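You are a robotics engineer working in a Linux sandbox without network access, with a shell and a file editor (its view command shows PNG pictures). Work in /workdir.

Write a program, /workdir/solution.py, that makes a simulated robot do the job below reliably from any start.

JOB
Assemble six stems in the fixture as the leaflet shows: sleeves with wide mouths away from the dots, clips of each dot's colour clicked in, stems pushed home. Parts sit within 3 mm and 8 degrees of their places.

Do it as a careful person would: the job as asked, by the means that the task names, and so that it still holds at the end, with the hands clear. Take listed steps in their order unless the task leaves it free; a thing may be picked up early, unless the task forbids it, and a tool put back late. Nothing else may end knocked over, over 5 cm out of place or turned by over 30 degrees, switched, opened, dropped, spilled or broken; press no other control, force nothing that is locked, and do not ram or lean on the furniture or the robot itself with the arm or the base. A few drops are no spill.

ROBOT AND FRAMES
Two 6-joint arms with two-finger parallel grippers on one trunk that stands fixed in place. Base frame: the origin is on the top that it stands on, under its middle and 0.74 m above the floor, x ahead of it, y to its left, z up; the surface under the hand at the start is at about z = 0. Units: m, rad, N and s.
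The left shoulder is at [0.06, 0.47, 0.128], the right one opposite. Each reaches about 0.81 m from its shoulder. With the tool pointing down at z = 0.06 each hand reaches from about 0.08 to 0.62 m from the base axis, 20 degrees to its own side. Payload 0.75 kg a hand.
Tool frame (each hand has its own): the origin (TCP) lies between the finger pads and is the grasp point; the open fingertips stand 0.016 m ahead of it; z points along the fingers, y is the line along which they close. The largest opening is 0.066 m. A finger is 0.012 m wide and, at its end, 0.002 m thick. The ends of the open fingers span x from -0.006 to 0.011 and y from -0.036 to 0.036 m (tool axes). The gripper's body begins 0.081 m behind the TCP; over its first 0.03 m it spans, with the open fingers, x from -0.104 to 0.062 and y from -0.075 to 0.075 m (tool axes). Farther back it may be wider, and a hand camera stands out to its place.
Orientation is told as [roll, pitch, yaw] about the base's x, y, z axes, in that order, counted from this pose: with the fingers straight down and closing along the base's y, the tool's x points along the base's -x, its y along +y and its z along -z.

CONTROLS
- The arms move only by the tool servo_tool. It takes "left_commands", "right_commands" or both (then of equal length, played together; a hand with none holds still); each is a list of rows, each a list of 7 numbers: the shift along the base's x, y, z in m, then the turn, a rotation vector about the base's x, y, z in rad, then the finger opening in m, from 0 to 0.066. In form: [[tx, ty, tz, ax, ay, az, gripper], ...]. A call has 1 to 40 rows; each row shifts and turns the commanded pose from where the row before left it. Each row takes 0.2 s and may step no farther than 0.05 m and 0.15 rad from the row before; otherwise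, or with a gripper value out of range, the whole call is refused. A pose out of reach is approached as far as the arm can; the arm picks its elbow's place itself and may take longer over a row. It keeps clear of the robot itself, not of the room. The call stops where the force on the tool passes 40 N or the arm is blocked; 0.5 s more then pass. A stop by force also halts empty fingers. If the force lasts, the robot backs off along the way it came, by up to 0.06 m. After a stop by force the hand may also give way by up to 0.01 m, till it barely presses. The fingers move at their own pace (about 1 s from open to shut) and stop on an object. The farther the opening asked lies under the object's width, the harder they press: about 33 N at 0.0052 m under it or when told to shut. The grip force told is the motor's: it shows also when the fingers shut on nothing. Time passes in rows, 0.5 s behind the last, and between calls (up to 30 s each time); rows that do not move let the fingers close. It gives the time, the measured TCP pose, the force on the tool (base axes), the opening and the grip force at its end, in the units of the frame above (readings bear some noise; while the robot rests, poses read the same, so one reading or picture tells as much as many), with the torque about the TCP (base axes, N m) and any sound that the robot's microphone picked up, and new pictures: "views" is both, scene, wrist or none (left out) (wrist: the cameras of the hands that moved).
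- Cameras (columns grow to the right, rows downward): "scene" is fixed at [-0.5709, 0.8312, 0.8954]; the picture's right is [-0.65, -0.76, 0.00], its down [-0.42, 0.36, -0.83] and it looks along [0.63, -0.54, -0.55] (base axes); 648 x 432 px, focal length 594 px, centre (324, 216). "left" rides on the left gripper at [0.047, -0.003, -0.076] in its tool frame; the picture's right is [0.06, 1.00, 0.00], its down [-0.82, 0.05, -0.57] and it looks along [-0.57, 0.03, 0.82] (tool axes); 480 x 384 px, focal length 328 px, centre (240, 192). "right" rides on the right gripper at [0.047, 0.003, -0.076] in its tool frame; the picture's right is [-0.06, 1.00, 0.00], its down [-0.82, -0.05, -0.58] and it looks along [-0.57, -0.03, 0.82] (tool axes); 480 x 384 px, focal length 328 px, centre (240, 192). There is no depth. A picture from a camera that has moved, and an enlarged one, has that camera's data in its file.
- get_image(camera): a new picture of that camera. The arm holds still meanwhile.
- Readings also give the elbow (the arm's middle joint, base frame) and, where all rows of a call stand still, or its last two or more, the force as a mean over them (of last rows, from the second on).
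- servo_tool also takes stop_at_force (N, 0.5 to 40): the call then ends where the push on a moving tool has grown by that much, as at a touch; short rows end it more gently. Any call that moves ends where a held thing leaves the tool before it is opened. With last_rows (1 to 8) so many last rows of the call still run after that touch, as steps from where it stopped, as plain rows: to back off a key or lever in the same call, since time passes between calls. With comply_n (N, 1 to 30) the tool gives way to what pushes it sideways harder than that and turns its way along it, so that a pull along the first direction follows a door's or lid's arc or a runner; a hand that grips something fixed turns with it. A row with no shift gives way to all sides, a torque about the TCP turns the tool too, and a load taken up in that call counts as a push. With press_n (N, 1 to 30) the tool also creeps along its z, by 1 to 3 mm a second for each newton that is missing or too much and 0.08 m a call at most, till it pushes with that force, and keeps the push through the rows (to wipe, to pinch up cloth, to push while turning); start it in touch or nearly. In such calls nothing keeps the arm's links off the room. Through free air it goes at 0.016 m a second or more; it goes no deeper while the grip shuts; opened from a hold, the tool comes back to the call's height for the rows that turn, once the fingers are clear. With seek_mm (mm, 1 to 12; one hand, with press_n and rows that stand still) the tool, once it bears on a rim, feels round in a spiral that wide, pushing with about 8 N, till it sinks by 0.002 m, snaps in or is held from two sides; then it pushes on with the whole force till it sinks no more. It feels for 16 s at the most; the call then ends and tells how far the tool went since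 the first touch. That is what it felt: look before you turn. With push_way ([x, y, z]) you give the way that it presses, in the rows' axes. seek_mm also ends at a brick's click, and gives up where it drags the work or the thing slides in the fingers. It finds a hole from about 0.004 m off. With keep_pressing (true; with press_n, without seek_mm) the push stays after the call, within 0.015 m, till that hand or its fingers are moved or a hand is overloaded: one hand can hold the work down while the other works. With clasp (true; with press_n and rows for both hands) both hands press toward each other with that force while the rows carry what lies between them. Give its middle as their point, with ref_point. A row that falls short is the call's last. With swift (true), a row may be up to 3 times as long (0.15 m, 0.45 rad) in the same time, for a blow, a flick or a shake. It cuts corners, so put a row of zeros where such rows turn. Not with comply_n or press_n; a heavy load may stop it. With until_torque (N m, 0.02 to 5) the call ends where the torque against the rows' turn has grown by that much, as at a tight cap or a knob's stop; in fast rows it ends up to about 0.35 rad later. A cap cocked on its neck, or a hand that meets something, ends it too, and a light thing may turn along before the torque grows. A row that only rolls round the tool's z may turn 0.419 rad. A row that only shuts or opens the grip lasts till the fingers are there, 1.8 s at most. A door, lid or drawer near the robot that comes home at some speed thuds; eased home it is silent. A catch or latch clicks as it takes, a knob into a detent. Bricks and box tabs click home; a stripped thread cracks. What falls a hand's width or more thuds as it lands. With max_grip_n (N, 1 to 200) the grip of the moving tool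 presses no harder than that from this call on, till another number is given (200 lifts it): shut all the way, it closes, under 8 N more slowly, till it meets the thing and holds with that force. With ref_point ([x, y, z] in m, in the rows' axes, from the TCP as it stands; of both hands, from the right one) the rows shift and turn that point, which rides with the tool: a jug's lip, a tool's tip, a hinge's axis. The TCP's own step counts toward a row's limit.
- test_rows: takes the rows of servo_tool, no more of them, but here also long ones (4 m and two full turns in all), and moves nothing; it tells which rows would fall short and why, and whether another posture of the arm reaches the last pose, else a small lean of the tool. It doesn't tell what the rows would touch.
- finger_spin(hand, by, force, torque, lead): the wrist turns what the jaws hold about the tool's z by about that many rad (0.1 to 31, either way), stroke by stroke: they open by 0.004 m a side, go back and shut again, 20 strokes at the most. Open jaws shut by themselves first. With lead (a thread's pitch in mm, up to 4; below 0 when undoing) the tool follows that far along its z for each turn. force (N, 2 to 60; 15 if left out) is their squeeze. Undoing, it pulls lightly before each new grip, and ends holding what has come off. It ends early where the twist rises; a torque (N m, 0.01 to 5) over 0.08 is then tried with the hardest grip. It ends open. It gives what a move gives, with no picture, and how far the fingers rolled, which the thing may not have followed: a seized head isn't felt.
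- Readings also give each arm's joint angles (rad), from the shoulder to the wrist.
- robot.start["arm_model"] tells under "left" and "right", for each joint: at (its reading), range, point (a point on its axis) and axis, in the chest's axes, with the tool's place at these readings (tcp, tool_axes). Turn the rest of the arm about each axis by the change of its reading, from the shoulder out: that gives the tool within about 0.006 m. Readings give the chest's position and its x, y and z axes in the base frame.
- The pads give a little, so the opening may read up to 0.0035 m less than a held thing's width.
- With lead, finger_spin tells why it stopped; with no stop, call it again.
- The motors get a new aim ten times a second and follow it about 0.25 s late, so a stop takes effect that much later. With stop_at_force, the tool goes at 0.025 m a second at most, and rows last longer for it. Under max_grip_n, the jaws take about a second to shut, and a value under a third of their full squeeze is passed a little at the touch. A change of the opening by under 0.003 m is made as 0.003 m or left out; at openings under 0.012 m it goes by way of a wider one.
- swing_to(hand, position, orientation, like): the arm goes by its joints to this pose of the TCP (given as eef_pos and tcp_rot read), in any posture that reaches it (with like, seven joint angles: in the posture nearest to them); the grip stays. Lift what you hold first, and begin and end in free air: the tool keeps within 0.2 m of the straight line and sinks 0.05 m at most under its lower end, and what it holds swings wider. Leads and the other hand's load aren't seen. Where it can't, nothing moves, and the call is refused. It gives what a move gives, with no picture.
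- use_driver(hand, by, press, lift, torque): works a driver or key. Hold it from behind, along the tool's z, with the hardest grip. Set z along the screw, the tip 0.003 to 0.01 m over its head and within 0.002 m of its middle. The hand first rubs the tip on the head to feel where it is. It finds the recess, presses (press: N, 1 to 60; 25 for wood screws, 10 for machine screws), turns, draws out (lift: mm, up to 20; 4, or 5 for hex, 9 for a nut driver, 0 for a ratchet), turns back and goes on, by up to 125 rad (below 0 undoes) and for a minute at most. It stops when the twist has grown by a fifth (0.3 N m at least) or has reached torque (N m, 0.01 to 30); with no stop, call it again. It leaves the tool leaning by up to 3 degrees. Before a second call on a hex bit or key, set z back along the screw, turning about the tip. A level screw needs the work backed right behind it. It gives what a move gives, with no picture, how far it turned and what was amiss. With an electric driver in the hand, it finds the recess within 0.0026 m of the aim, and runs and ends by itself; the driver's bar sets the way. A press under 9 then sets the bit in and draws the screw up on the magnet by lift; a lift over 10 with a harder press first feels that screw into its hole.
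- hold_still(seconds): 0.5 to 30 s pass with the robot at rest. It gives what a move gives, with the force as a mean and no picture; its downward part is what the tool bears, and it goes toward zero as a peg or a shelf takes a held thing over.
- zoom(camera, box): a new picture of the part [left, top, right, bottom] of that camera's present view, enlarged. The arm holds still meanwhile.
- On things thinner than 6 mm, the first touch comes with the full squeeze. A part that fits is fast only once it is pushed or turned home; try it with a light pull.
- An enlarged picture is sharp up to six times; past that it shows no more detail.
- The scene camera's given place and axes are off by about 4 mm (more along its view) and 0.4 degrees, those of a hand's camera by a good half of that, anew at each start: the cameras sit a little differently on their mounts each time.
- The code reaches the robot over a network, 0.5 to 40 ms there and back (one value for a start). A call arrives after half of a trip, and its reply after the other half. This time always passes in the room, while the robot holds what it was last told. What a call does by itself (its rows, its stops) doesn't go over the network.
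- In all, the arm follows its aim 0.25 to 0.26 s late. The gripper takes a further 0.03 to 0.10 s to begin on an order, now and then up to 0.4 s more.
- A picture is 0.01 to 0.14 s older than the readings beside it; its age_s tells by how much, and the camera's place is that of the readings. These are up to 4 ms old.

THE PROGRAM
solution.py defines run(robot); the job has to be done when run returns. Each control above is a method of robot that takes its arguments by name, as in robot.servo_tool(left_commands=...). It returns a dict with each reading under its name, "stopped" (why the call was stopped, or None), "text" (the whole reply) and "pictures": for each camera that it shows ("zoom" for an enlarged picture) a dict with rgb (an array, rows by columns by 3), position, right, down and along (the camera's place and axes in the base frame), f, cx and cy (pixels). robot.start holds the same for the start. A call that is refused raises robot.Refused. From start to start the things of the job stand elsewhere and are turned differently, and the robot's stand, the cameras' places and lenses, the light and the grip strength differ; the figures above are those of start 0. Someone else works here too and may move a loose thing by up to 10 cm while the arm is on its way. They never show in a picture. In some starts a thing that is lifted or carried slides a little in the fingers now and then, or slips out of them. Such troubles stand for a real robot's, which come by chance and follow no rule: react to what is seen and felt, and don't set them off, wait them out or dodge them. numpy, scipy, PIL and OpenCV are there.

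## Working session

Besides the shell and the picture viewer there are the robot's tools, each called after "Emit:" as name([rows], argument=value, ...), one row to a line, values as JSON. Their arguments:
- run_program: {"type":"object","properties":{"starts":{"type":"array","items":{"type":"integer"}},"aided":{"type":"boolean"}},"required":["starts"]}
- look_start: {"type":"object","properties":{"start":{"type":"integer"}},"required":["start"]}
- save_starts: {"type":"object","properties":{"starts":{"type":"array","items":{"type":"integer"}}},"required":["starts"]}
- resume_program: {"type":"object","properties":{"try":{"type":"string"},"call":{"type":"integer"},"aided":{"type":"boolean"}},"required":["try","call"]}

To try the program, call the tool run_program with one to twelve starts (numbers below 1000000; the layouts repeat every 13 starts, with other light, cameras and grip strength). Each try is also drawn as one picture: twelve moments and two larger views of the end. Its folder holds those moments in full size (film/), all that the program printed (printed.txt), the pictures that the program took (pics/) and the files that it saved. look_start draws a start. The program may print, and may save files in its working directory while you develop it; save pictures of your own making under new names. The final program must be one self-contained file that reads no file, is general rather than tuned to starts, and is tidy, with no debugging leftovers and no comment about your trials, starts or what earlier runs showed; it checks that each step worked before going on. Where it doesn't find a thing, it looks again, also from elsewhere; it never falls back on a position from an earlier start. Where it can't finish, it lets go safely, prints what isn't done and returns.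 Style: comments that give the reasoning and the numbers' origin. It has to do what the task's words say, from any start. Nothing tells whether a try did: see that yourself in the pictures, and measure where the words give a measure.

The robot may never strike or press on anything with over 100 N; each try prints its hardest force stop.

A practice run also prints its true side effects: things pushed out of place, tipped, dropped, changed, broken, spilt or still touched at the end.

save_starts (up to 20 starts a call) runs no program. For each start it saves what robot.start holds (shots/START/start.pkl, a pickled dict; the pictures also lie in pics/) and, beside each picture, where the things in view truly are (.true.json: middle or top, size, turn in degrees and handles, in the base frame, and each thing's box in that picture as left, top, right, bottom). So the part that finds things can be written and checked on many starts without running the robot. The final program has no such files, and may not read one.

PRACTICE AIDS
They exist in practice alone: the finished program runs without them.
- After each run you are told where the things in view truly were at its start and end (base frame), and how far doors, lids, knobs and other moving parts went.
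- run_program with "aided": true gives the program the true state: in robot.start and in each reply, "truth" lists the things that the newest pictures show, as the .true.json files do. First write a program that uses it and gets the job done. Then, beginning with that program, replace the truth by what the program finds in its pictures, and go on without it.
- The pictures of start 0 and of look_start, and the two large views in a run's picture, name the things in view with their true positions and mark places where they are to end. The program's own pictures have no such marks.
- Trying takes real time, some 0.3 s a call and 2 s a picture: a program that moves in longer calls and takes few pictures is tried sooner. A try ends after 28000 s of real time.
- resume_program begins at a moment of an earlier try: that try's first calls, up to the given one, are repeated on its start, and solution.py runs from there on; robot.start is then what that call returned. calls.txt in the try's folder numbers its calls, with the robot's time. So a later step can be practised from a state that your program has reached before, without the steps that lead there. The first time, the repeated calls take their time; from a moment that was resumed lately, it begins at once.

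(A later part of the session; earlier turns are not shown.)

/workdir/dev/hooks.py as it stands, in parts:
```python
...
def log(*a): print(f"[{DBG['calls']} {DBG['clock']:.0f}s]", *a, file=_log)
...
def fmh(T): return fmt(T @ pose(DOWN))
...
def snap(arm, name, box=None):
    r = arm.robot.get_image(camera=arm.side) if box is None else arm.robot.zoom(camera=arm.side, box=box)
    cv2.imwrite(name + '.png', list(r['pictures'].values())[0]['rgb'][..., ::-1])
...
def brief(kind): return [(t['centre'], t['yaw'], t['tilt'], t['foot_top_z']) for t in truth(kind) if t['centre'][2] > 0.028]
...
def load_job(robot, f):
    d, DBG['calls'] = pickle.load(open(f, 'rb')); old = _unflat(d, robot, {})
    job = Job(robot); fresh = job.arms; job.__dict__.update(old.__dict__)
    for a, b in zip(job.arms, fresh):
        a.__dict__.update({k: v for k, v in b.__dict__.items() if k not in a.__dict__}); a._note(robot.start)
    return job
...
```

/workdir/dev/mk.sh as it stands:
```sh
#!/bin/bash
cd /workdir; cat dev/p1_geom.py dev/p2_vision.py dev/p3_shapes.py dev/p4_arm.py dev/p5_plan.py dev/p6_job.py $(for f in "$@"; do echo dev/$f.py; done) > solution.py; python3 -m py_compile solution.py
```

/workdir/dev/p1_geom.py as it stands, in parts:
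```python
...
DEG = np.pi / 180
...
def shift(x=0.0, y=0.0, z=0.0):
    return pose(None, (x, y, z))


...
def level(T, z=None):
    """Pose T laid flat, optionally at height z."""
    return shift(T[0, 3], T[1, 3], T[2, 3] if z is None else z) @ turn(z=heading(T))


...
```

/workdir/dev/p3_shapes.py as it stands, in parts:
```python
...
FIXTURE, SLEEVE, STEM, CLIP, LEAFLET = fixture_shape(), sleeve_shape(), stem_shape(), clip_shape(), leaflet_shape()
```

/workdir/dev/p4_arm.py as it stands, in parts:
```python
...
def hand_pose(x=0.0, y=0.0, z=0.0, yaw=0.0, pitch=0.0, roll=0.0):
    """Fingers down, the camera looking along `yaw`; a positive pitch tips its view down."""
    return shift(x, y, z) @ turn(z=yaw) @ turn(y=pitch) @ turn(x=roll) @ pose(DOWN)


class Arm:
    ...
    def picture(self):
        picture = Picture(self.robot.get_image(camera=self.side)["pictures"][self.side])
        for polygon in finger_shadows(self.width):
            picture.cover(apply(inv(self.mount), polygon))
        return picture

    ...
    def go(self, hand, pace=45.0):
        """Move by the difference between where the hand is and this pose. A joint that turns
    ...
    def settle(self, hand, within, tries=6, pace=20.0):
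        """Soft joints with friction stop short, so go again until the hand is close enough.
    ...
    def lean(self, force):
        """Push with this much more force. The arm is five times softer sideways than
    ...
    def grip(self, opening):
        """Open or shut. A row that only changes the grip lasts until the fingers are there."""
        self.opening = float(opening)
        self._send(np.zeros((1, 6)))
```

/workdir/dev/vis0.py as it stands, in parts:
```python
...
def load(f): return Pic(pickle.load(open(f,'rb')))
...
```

View /workdir/tmp/a.png

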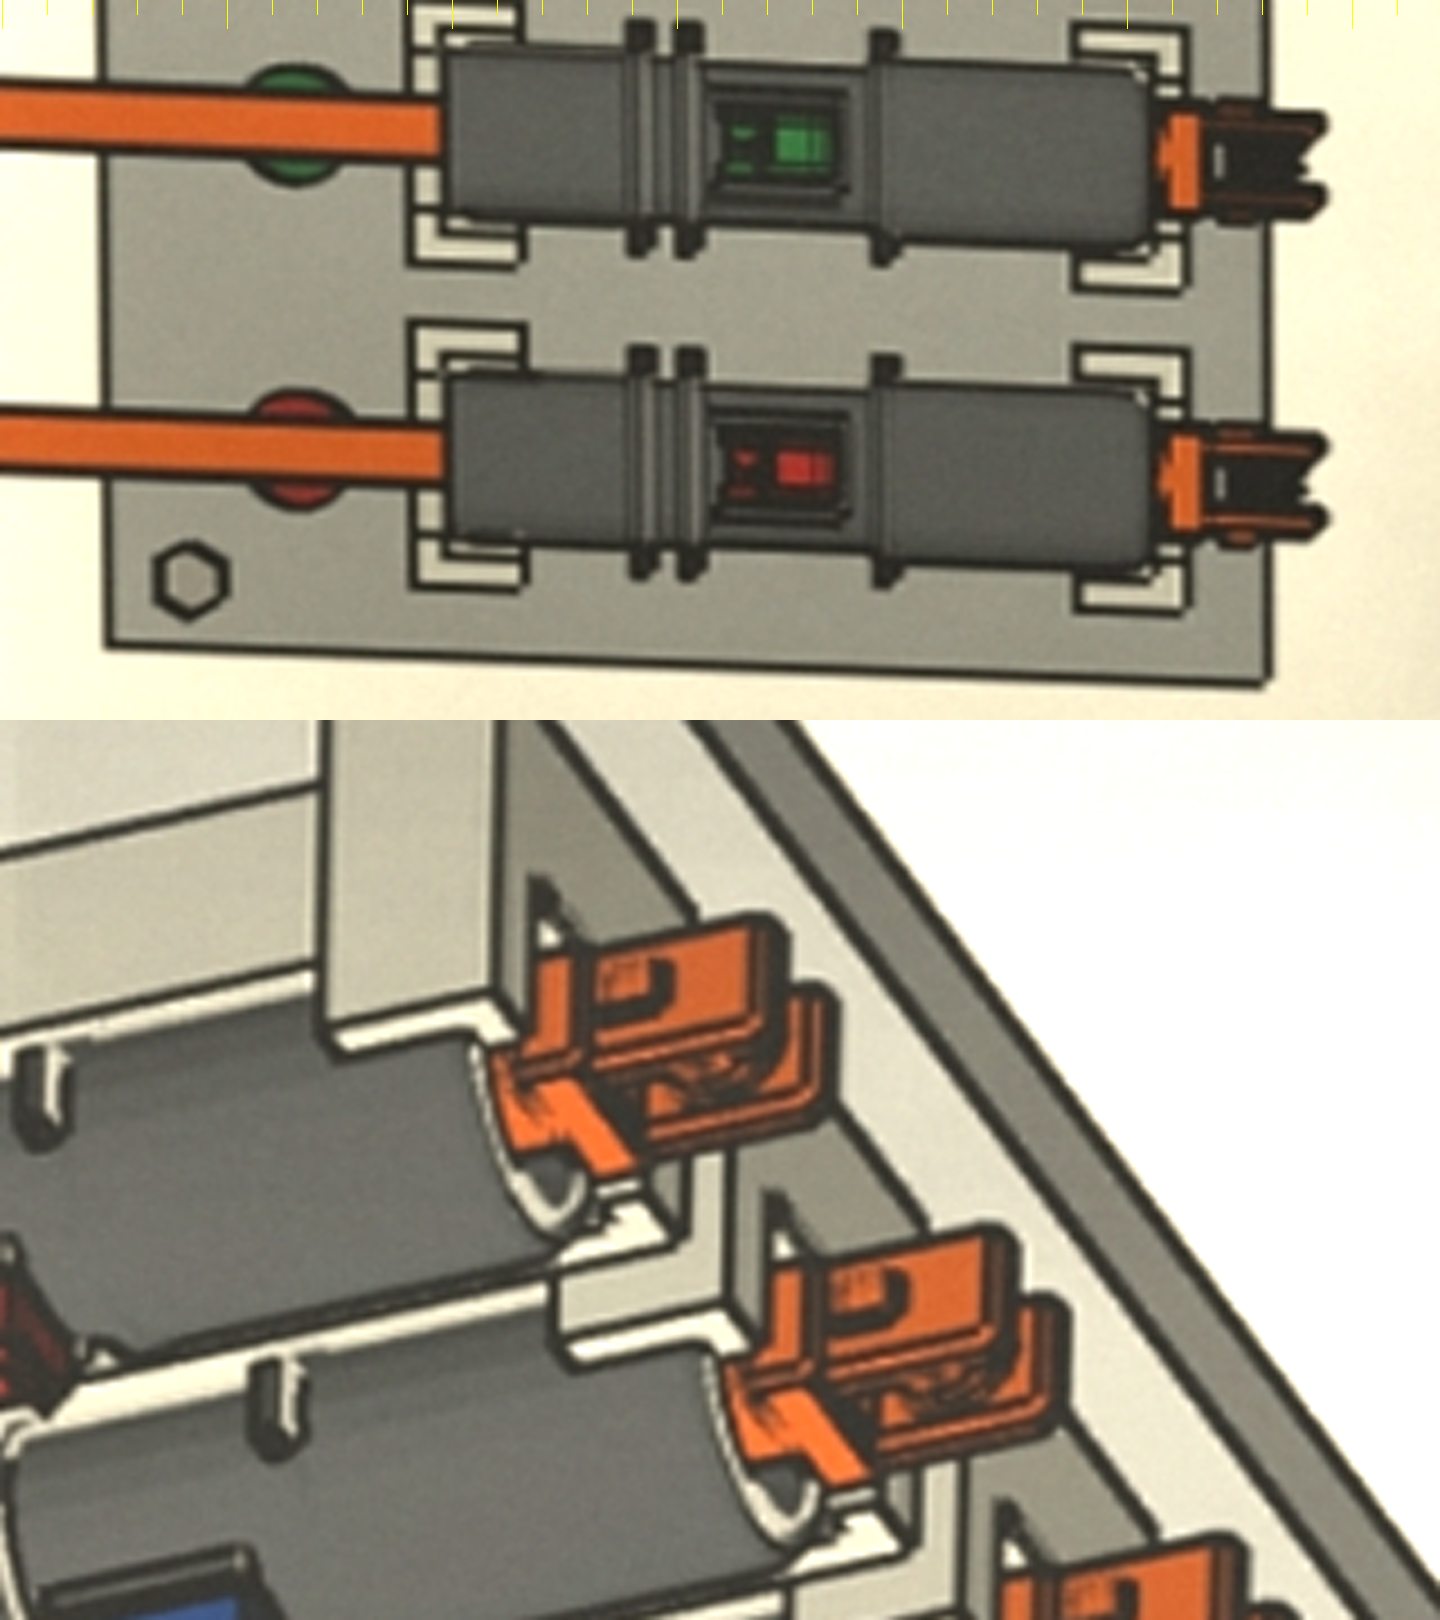

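```bash
cd /workdir && cat > dev/x9.py <<'E'
def main(robot):
    job = load_job(robot, '/workdir/runs/022_start7/ck/fit_sleeve1.pkl'); arm = job.arms[1]
    axis = level(job.built[0, SLEEVE]); f = axis[:3, 0]
    def st(tag):
        arm.picture(); log(tag, brief('stem'), brief('sleeve')[:1], arm.sounds, arm.force.round(1), fmh(arm.hand))
    H = lambda x, z: axis @ hand_pose(x, 0, z, 0, -8 * DEG)
    arm.opening = 28; arm.go(H(-68, 20)); arm.settle(H(-68, 8), (1, 2)); arm.settle(H(-68, -6.5), (1, 1)); st('before'); arm.grip(0); log('width', arm.width); st('gripped')
    arm.go(shift(z=2.5) @ arm.hand, 3); st('lifted'); snap(arm, 'a')
    for i in range(6):
        arm.lean(5 * f); st(f'push {5*i+5}')
    snap(arm, 'b'); arm.lean(-30 * f); st('released'); arm.lean(-4 * f); st('pull4'); arm.lean(-4 * f); st('pull8')
E
dev/mk.sh hooks x9
```

```text
(no output)
```

Emit:
resume_program(try="022_start7", call=184, aided=true)

```text
start 7: the program crashed; ended at 256 s after 26 calls; force stops 1, the hardest at 45 N; side effects: sb stem1 is still touched; picture: runs/026_start7/film.png
truly, at the start (base frame, m): large grey sleeve middle [0.34, -0.191, 0.013], turned -87.0 degrees; thick orange stem middle [0.214, 0.333, 0.006], turned -96.0 degrees; large grey sleeve middle [0.303, -0.414, 0.013], turned 54.0 degrees; thick orange stem middle [0.147, 0.191, 0.006], turned -97.0 degrees; large grey sleeve middle [0.426, -0.428, 0.013], turned 1.0 degrees; thick orange stem middle [0.291, 0.358, 0.006], turned -86.0 degrees; large grey sleeve middle [-0.004, -0.236, 0.013], turned 74.0 degrees; thick orange stem middle [0.34, 0.399, 0.006], turned -94.0 degrees; large grey sleeve middle [0.432, -0.166, 0.013], turned -64.0 degrees; thick orange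 stem middle [0.385, 0.297, 0.006], turned -89.0 degrees; large grey sleeve middle [0.473, -0.281, 0.013], turned -168.0 degrees; thick orange stem middle [0.489, 0.413, 0.006], turned -91.0 degrees; red clip middle [0.211, -0.205, 0.02], turned -96.0 degrees; blue clip middle [0.203, -0.281, 0.02], turned -96.0 degrees; green clip middle [0.194, -0.357, 0.02], turned -96.0 degrees; blue clip middle [0.198, -0.319, 0.02], turned -96.0 degrees
truly, at the end (base frame, m): large grey sleeve middle [0.34, -0.191, 0.013], turned -87.0 degrees; thick orange stem middle [0.214, 0.333, 0.006], turned -96.0 degrees; large grey sleeve middle [0.303, -0.414, 0.013], turned 54.0 degrees; thick orange stem middle [0.197, -0.031, 0.044], turned -90.0 degrees; large grey sleeve middle [0.195, 0.001, 0.043], turned -90.0 degrees; thick orange stem middle [0.291, 0.358, 0.006], turned -86.0 degrees; large grey sleeve middle [-0.004, -0.236, 0.013], turned 74.0 degrees; thick orange stem middle [0.34, 0.399, 0.006], turned -94.0 degrees; large grey sleeve middle [0.398, -0.202, 0.013], turned -51.0 degrees; thick orange stem middle [0.385, 0.297, 0.006], turned -89.0 degrees; large grey sleeve middle [0.473, -0.281, 0.013], turned -168.0 degrees; thick orange stem middle [0.489, 0.413, 0.006], turned -91.0 degrees; red clip middle [0.211, -0.205, 0.02], turned -96.0 degrees; blue clip middle [0.203, -0.281, 0.02], turned -96.0 degrees; green clip middle [0.194, -0.357, 0.02], turned -96.0 degrees; blue clip middle [0.198, -0.319, 0.02], turned -96.0 degrees
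Traceback (most recent call last):
  File "solution.py", line 1529, in run
    try: main(Spy(robot))
         ~~~~^^^^^^^^^^^^
  File "solution.py", line 1541, in main
    arm.lean(5 * f); st(f'push {5*i+5}')
    ~~~~~~~~^^^^^^^
  File "solution.py", line 1505, in g
    r = f(*a, **k)
  File "solution.py", line 798, in lean
    self._send([step / count] * count)
    ~~~~~~~~~~^^^^^^^^^^^^^^^^^^^^^^^^
  File "solution.py", line 738, in _send
    raise Mishap(f"the {self.side} arm was stopped: {reply['stopped']}")
<run_path>.Mishap: the left arm was stopped: stopped in row 2 (left hand): the force on the tool passed its limit at 45 N (the readings are from after the stop); the commanded pose is now the measured one
```

```bash
cd /workdir; grep -E "before|gripped|lifted|push|released|pull|width|MISHAP|heard" runs/026_*/log.txt | cut -c1-230
```

```text
[194 248s] before [([0.195, -0.031, 0.04], -89.0, 0, [0.034, 0.046])] [([0.195, 0.001, 0.043], -90.0, 0, [0.03, 0.055])]  [-2.2  7.1  0.5] (-119.3,66.5,35.4|0.1,-7.9,-90.3)
[195 249s] width 16.400000000000002
[196 249s] gripped [([0.195, -0.031, 0.04], -90.0, 0, [0.034, 0.047])] [([0.195, 0.001, 0.043], -90.0, 0, [0.03, 0.055])]  [-3.4  6.5  0. ] (-119.8,66.2,35.4|-0.1,-8.0,-90.2)
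[198 250s] lifted [([0.196, -0.031, 0.043], -90.0, 0, [0.036, 0.05])] [([0.195, 0.001, 0.043], -90.0, 0, [0.03, 0.055])]  [-0.9  0.3 -3.8] (-119.5,66.9,39.0|-0.1,-7.6,-89.9)
[201 251s] push 5 [([0.196, -0.031, 0.044], -90.0, 0, [0.038, 0.051])] [([0.195, 0.001, 0.043], -90.0, 0, [0.03, 0.055])]  [-0.9  7.4 -2.3] (-119.0,66.1,40.1|-0.1,-7.8,-90.0)
[203 252s] push 10 [([0.196, -0.031, 0.044], -90.0, 0, [0.038, 0.051])] [([0.195, 0.001, 0.043], -90.0, 0, [0.03, 0.056])]  [-1.3 13.5 -0.2] (-118.7,66.0,40.2|0.0,-7.9,-90.0)
[205 253s] push 15 [([0.196, -0.032, 0.044], -90.0, 0, [0.038, 0.051])] [([0.195, 0.001, 0.043], -90.0, 0, [0.03, 0.055])]  [-1.5 18.5  1.6] (-118.3,65.4,39.7|0.1,-8.2,-89.9)
[207 254s] push 20 [([0.197, -0.031, 0.044], -90.0, 0, [0.037, 0.051])] [([0.195, 0.001, 0.043], -90.0, 0, [0.03, 0.056])]  [-0.2 21.8  1. ] (-118.0,62.1,40.1|0.2,-9.1,-89.9)
[209 255s] push 25 [([0.197, -0.031, 0.044], -90.0, 0, [0.037, 0.051])] [([0.195, 0.001, 0.043], -90.0, 0, [0.03, 0.056])]  [-3.3 31.6  4.9] (-118.0,62.0,40.1|0.2,-9.1,-89.8)
[210 256s] MISHAP the left arm was stopped: stopped in row 2 (left hand): the force on the tool passed its limit at 45 N (the readings are from after the stop); the commanded pose is now the measured one
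```

```bash
cd /workdir; grep -E "^\[(11[3-6]|12[4-9]|13[0-2]) " runs/022_start7/log.txt | grep "   r " | cut -c1-140; python3 - <<'E'
import json
for t in json.load(open('/workdir/shots/2/pics/000_scene.true.json'))['things']:
    if 'board' in t['name'] or 'lamp' in t['name']: print(t)
E
```

```text
[113 167s]   r 2 [2.8 0.1 6.8] g0  -> [190.8   4.8  74. ] F [2.8, 11.0, -1.0] w10.3 
[114 168s]   r 2 [ 0.2 -2.5 -4. ] g0  -> [190.6   3.7  73.7] F [2.1, 9.5, 1.0] w10.3 
[115 168s]   r 1 [0. 0. 0.] g24  -> [190.4   2.1  72.1] F [2.5, 7.1, 0.3] w24.1 
[116 169s]   r 2 [ 0.9  3.9 18.7] g24  -> [190.3   1.6  83.1] F [0.5, 0.8, -3.8] w24.1 
[124 175s]   r 1 [0.9 0.9 0. ] g0  -> [191.5   6.1  80.7] F [-0.6, -3.2, 0.8] w0.0 
[125 176s]   r 3 [-3.8 -3.3 -8. ] g0  -> [191.2   6.2  78.2] F [-0.5, -1.7, 5.7] w0.0 
[126 177s]   r 1 [-0.5 -2.  -5.8] g0  -> [191.2   6.5  78. ] F [2.0, 6.3, 11.5] w0.0 
[127 178s]   r 1 [-0.5 -2.  -5.8] g0  -> [191.2   5.5  78. ] F [2.0, 5.0, 14.5] w0.0 
[128 178s]   r 1 [-0.5 -2.  -5.8] g0  -> [191.1   5.5  77.8] F [-0.8, -4.9, 14.8] w0.0 
[129 179s]   r 1 [-0.5 -2.  -5.7] g0  -> [191.    4.9  74.2] F [1.7, 3.7, 18.8] w0.0 {'heard': 'snap'}
[130 180s]   r 4 [ 2.1  7.9 22.9] g0  -> [190.7   4.5  74.7] F [-1.0, -6.3, 1.0] w0.0 
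[131 182s]   r 3 [-0.5 -0.8 24.9] g0  -> [188.5  -0.1  83.9] F [0.0, 1.0, -4.2] w0.0 
[132 183s]   r 1 [-0.1  0.2 21.7] g66  -> [188.1   1.  108.9] F [0.7, -0.7, -3.9] w65.7 
{'name': 'clip board', 'centre': [0.207, -0.294, 0.008], 'size': [0.23, 0.05, 0.016], 'yaw': -91.0, 'tilt': 0, 'foot_top_z': [0.0, 0.016], 'box': [368, 192, 413, 228]}
{'name': 'cordless inspection lamp', 'centre': [0.051, 0.739, 0.238], 'size': [0.17, 0.374, 0.456], 'yaw': -145.0, 'tilt': 0, 'foot_top_z': [0.01, 0.466], 'box': [167, 303, 271, 432]}
```

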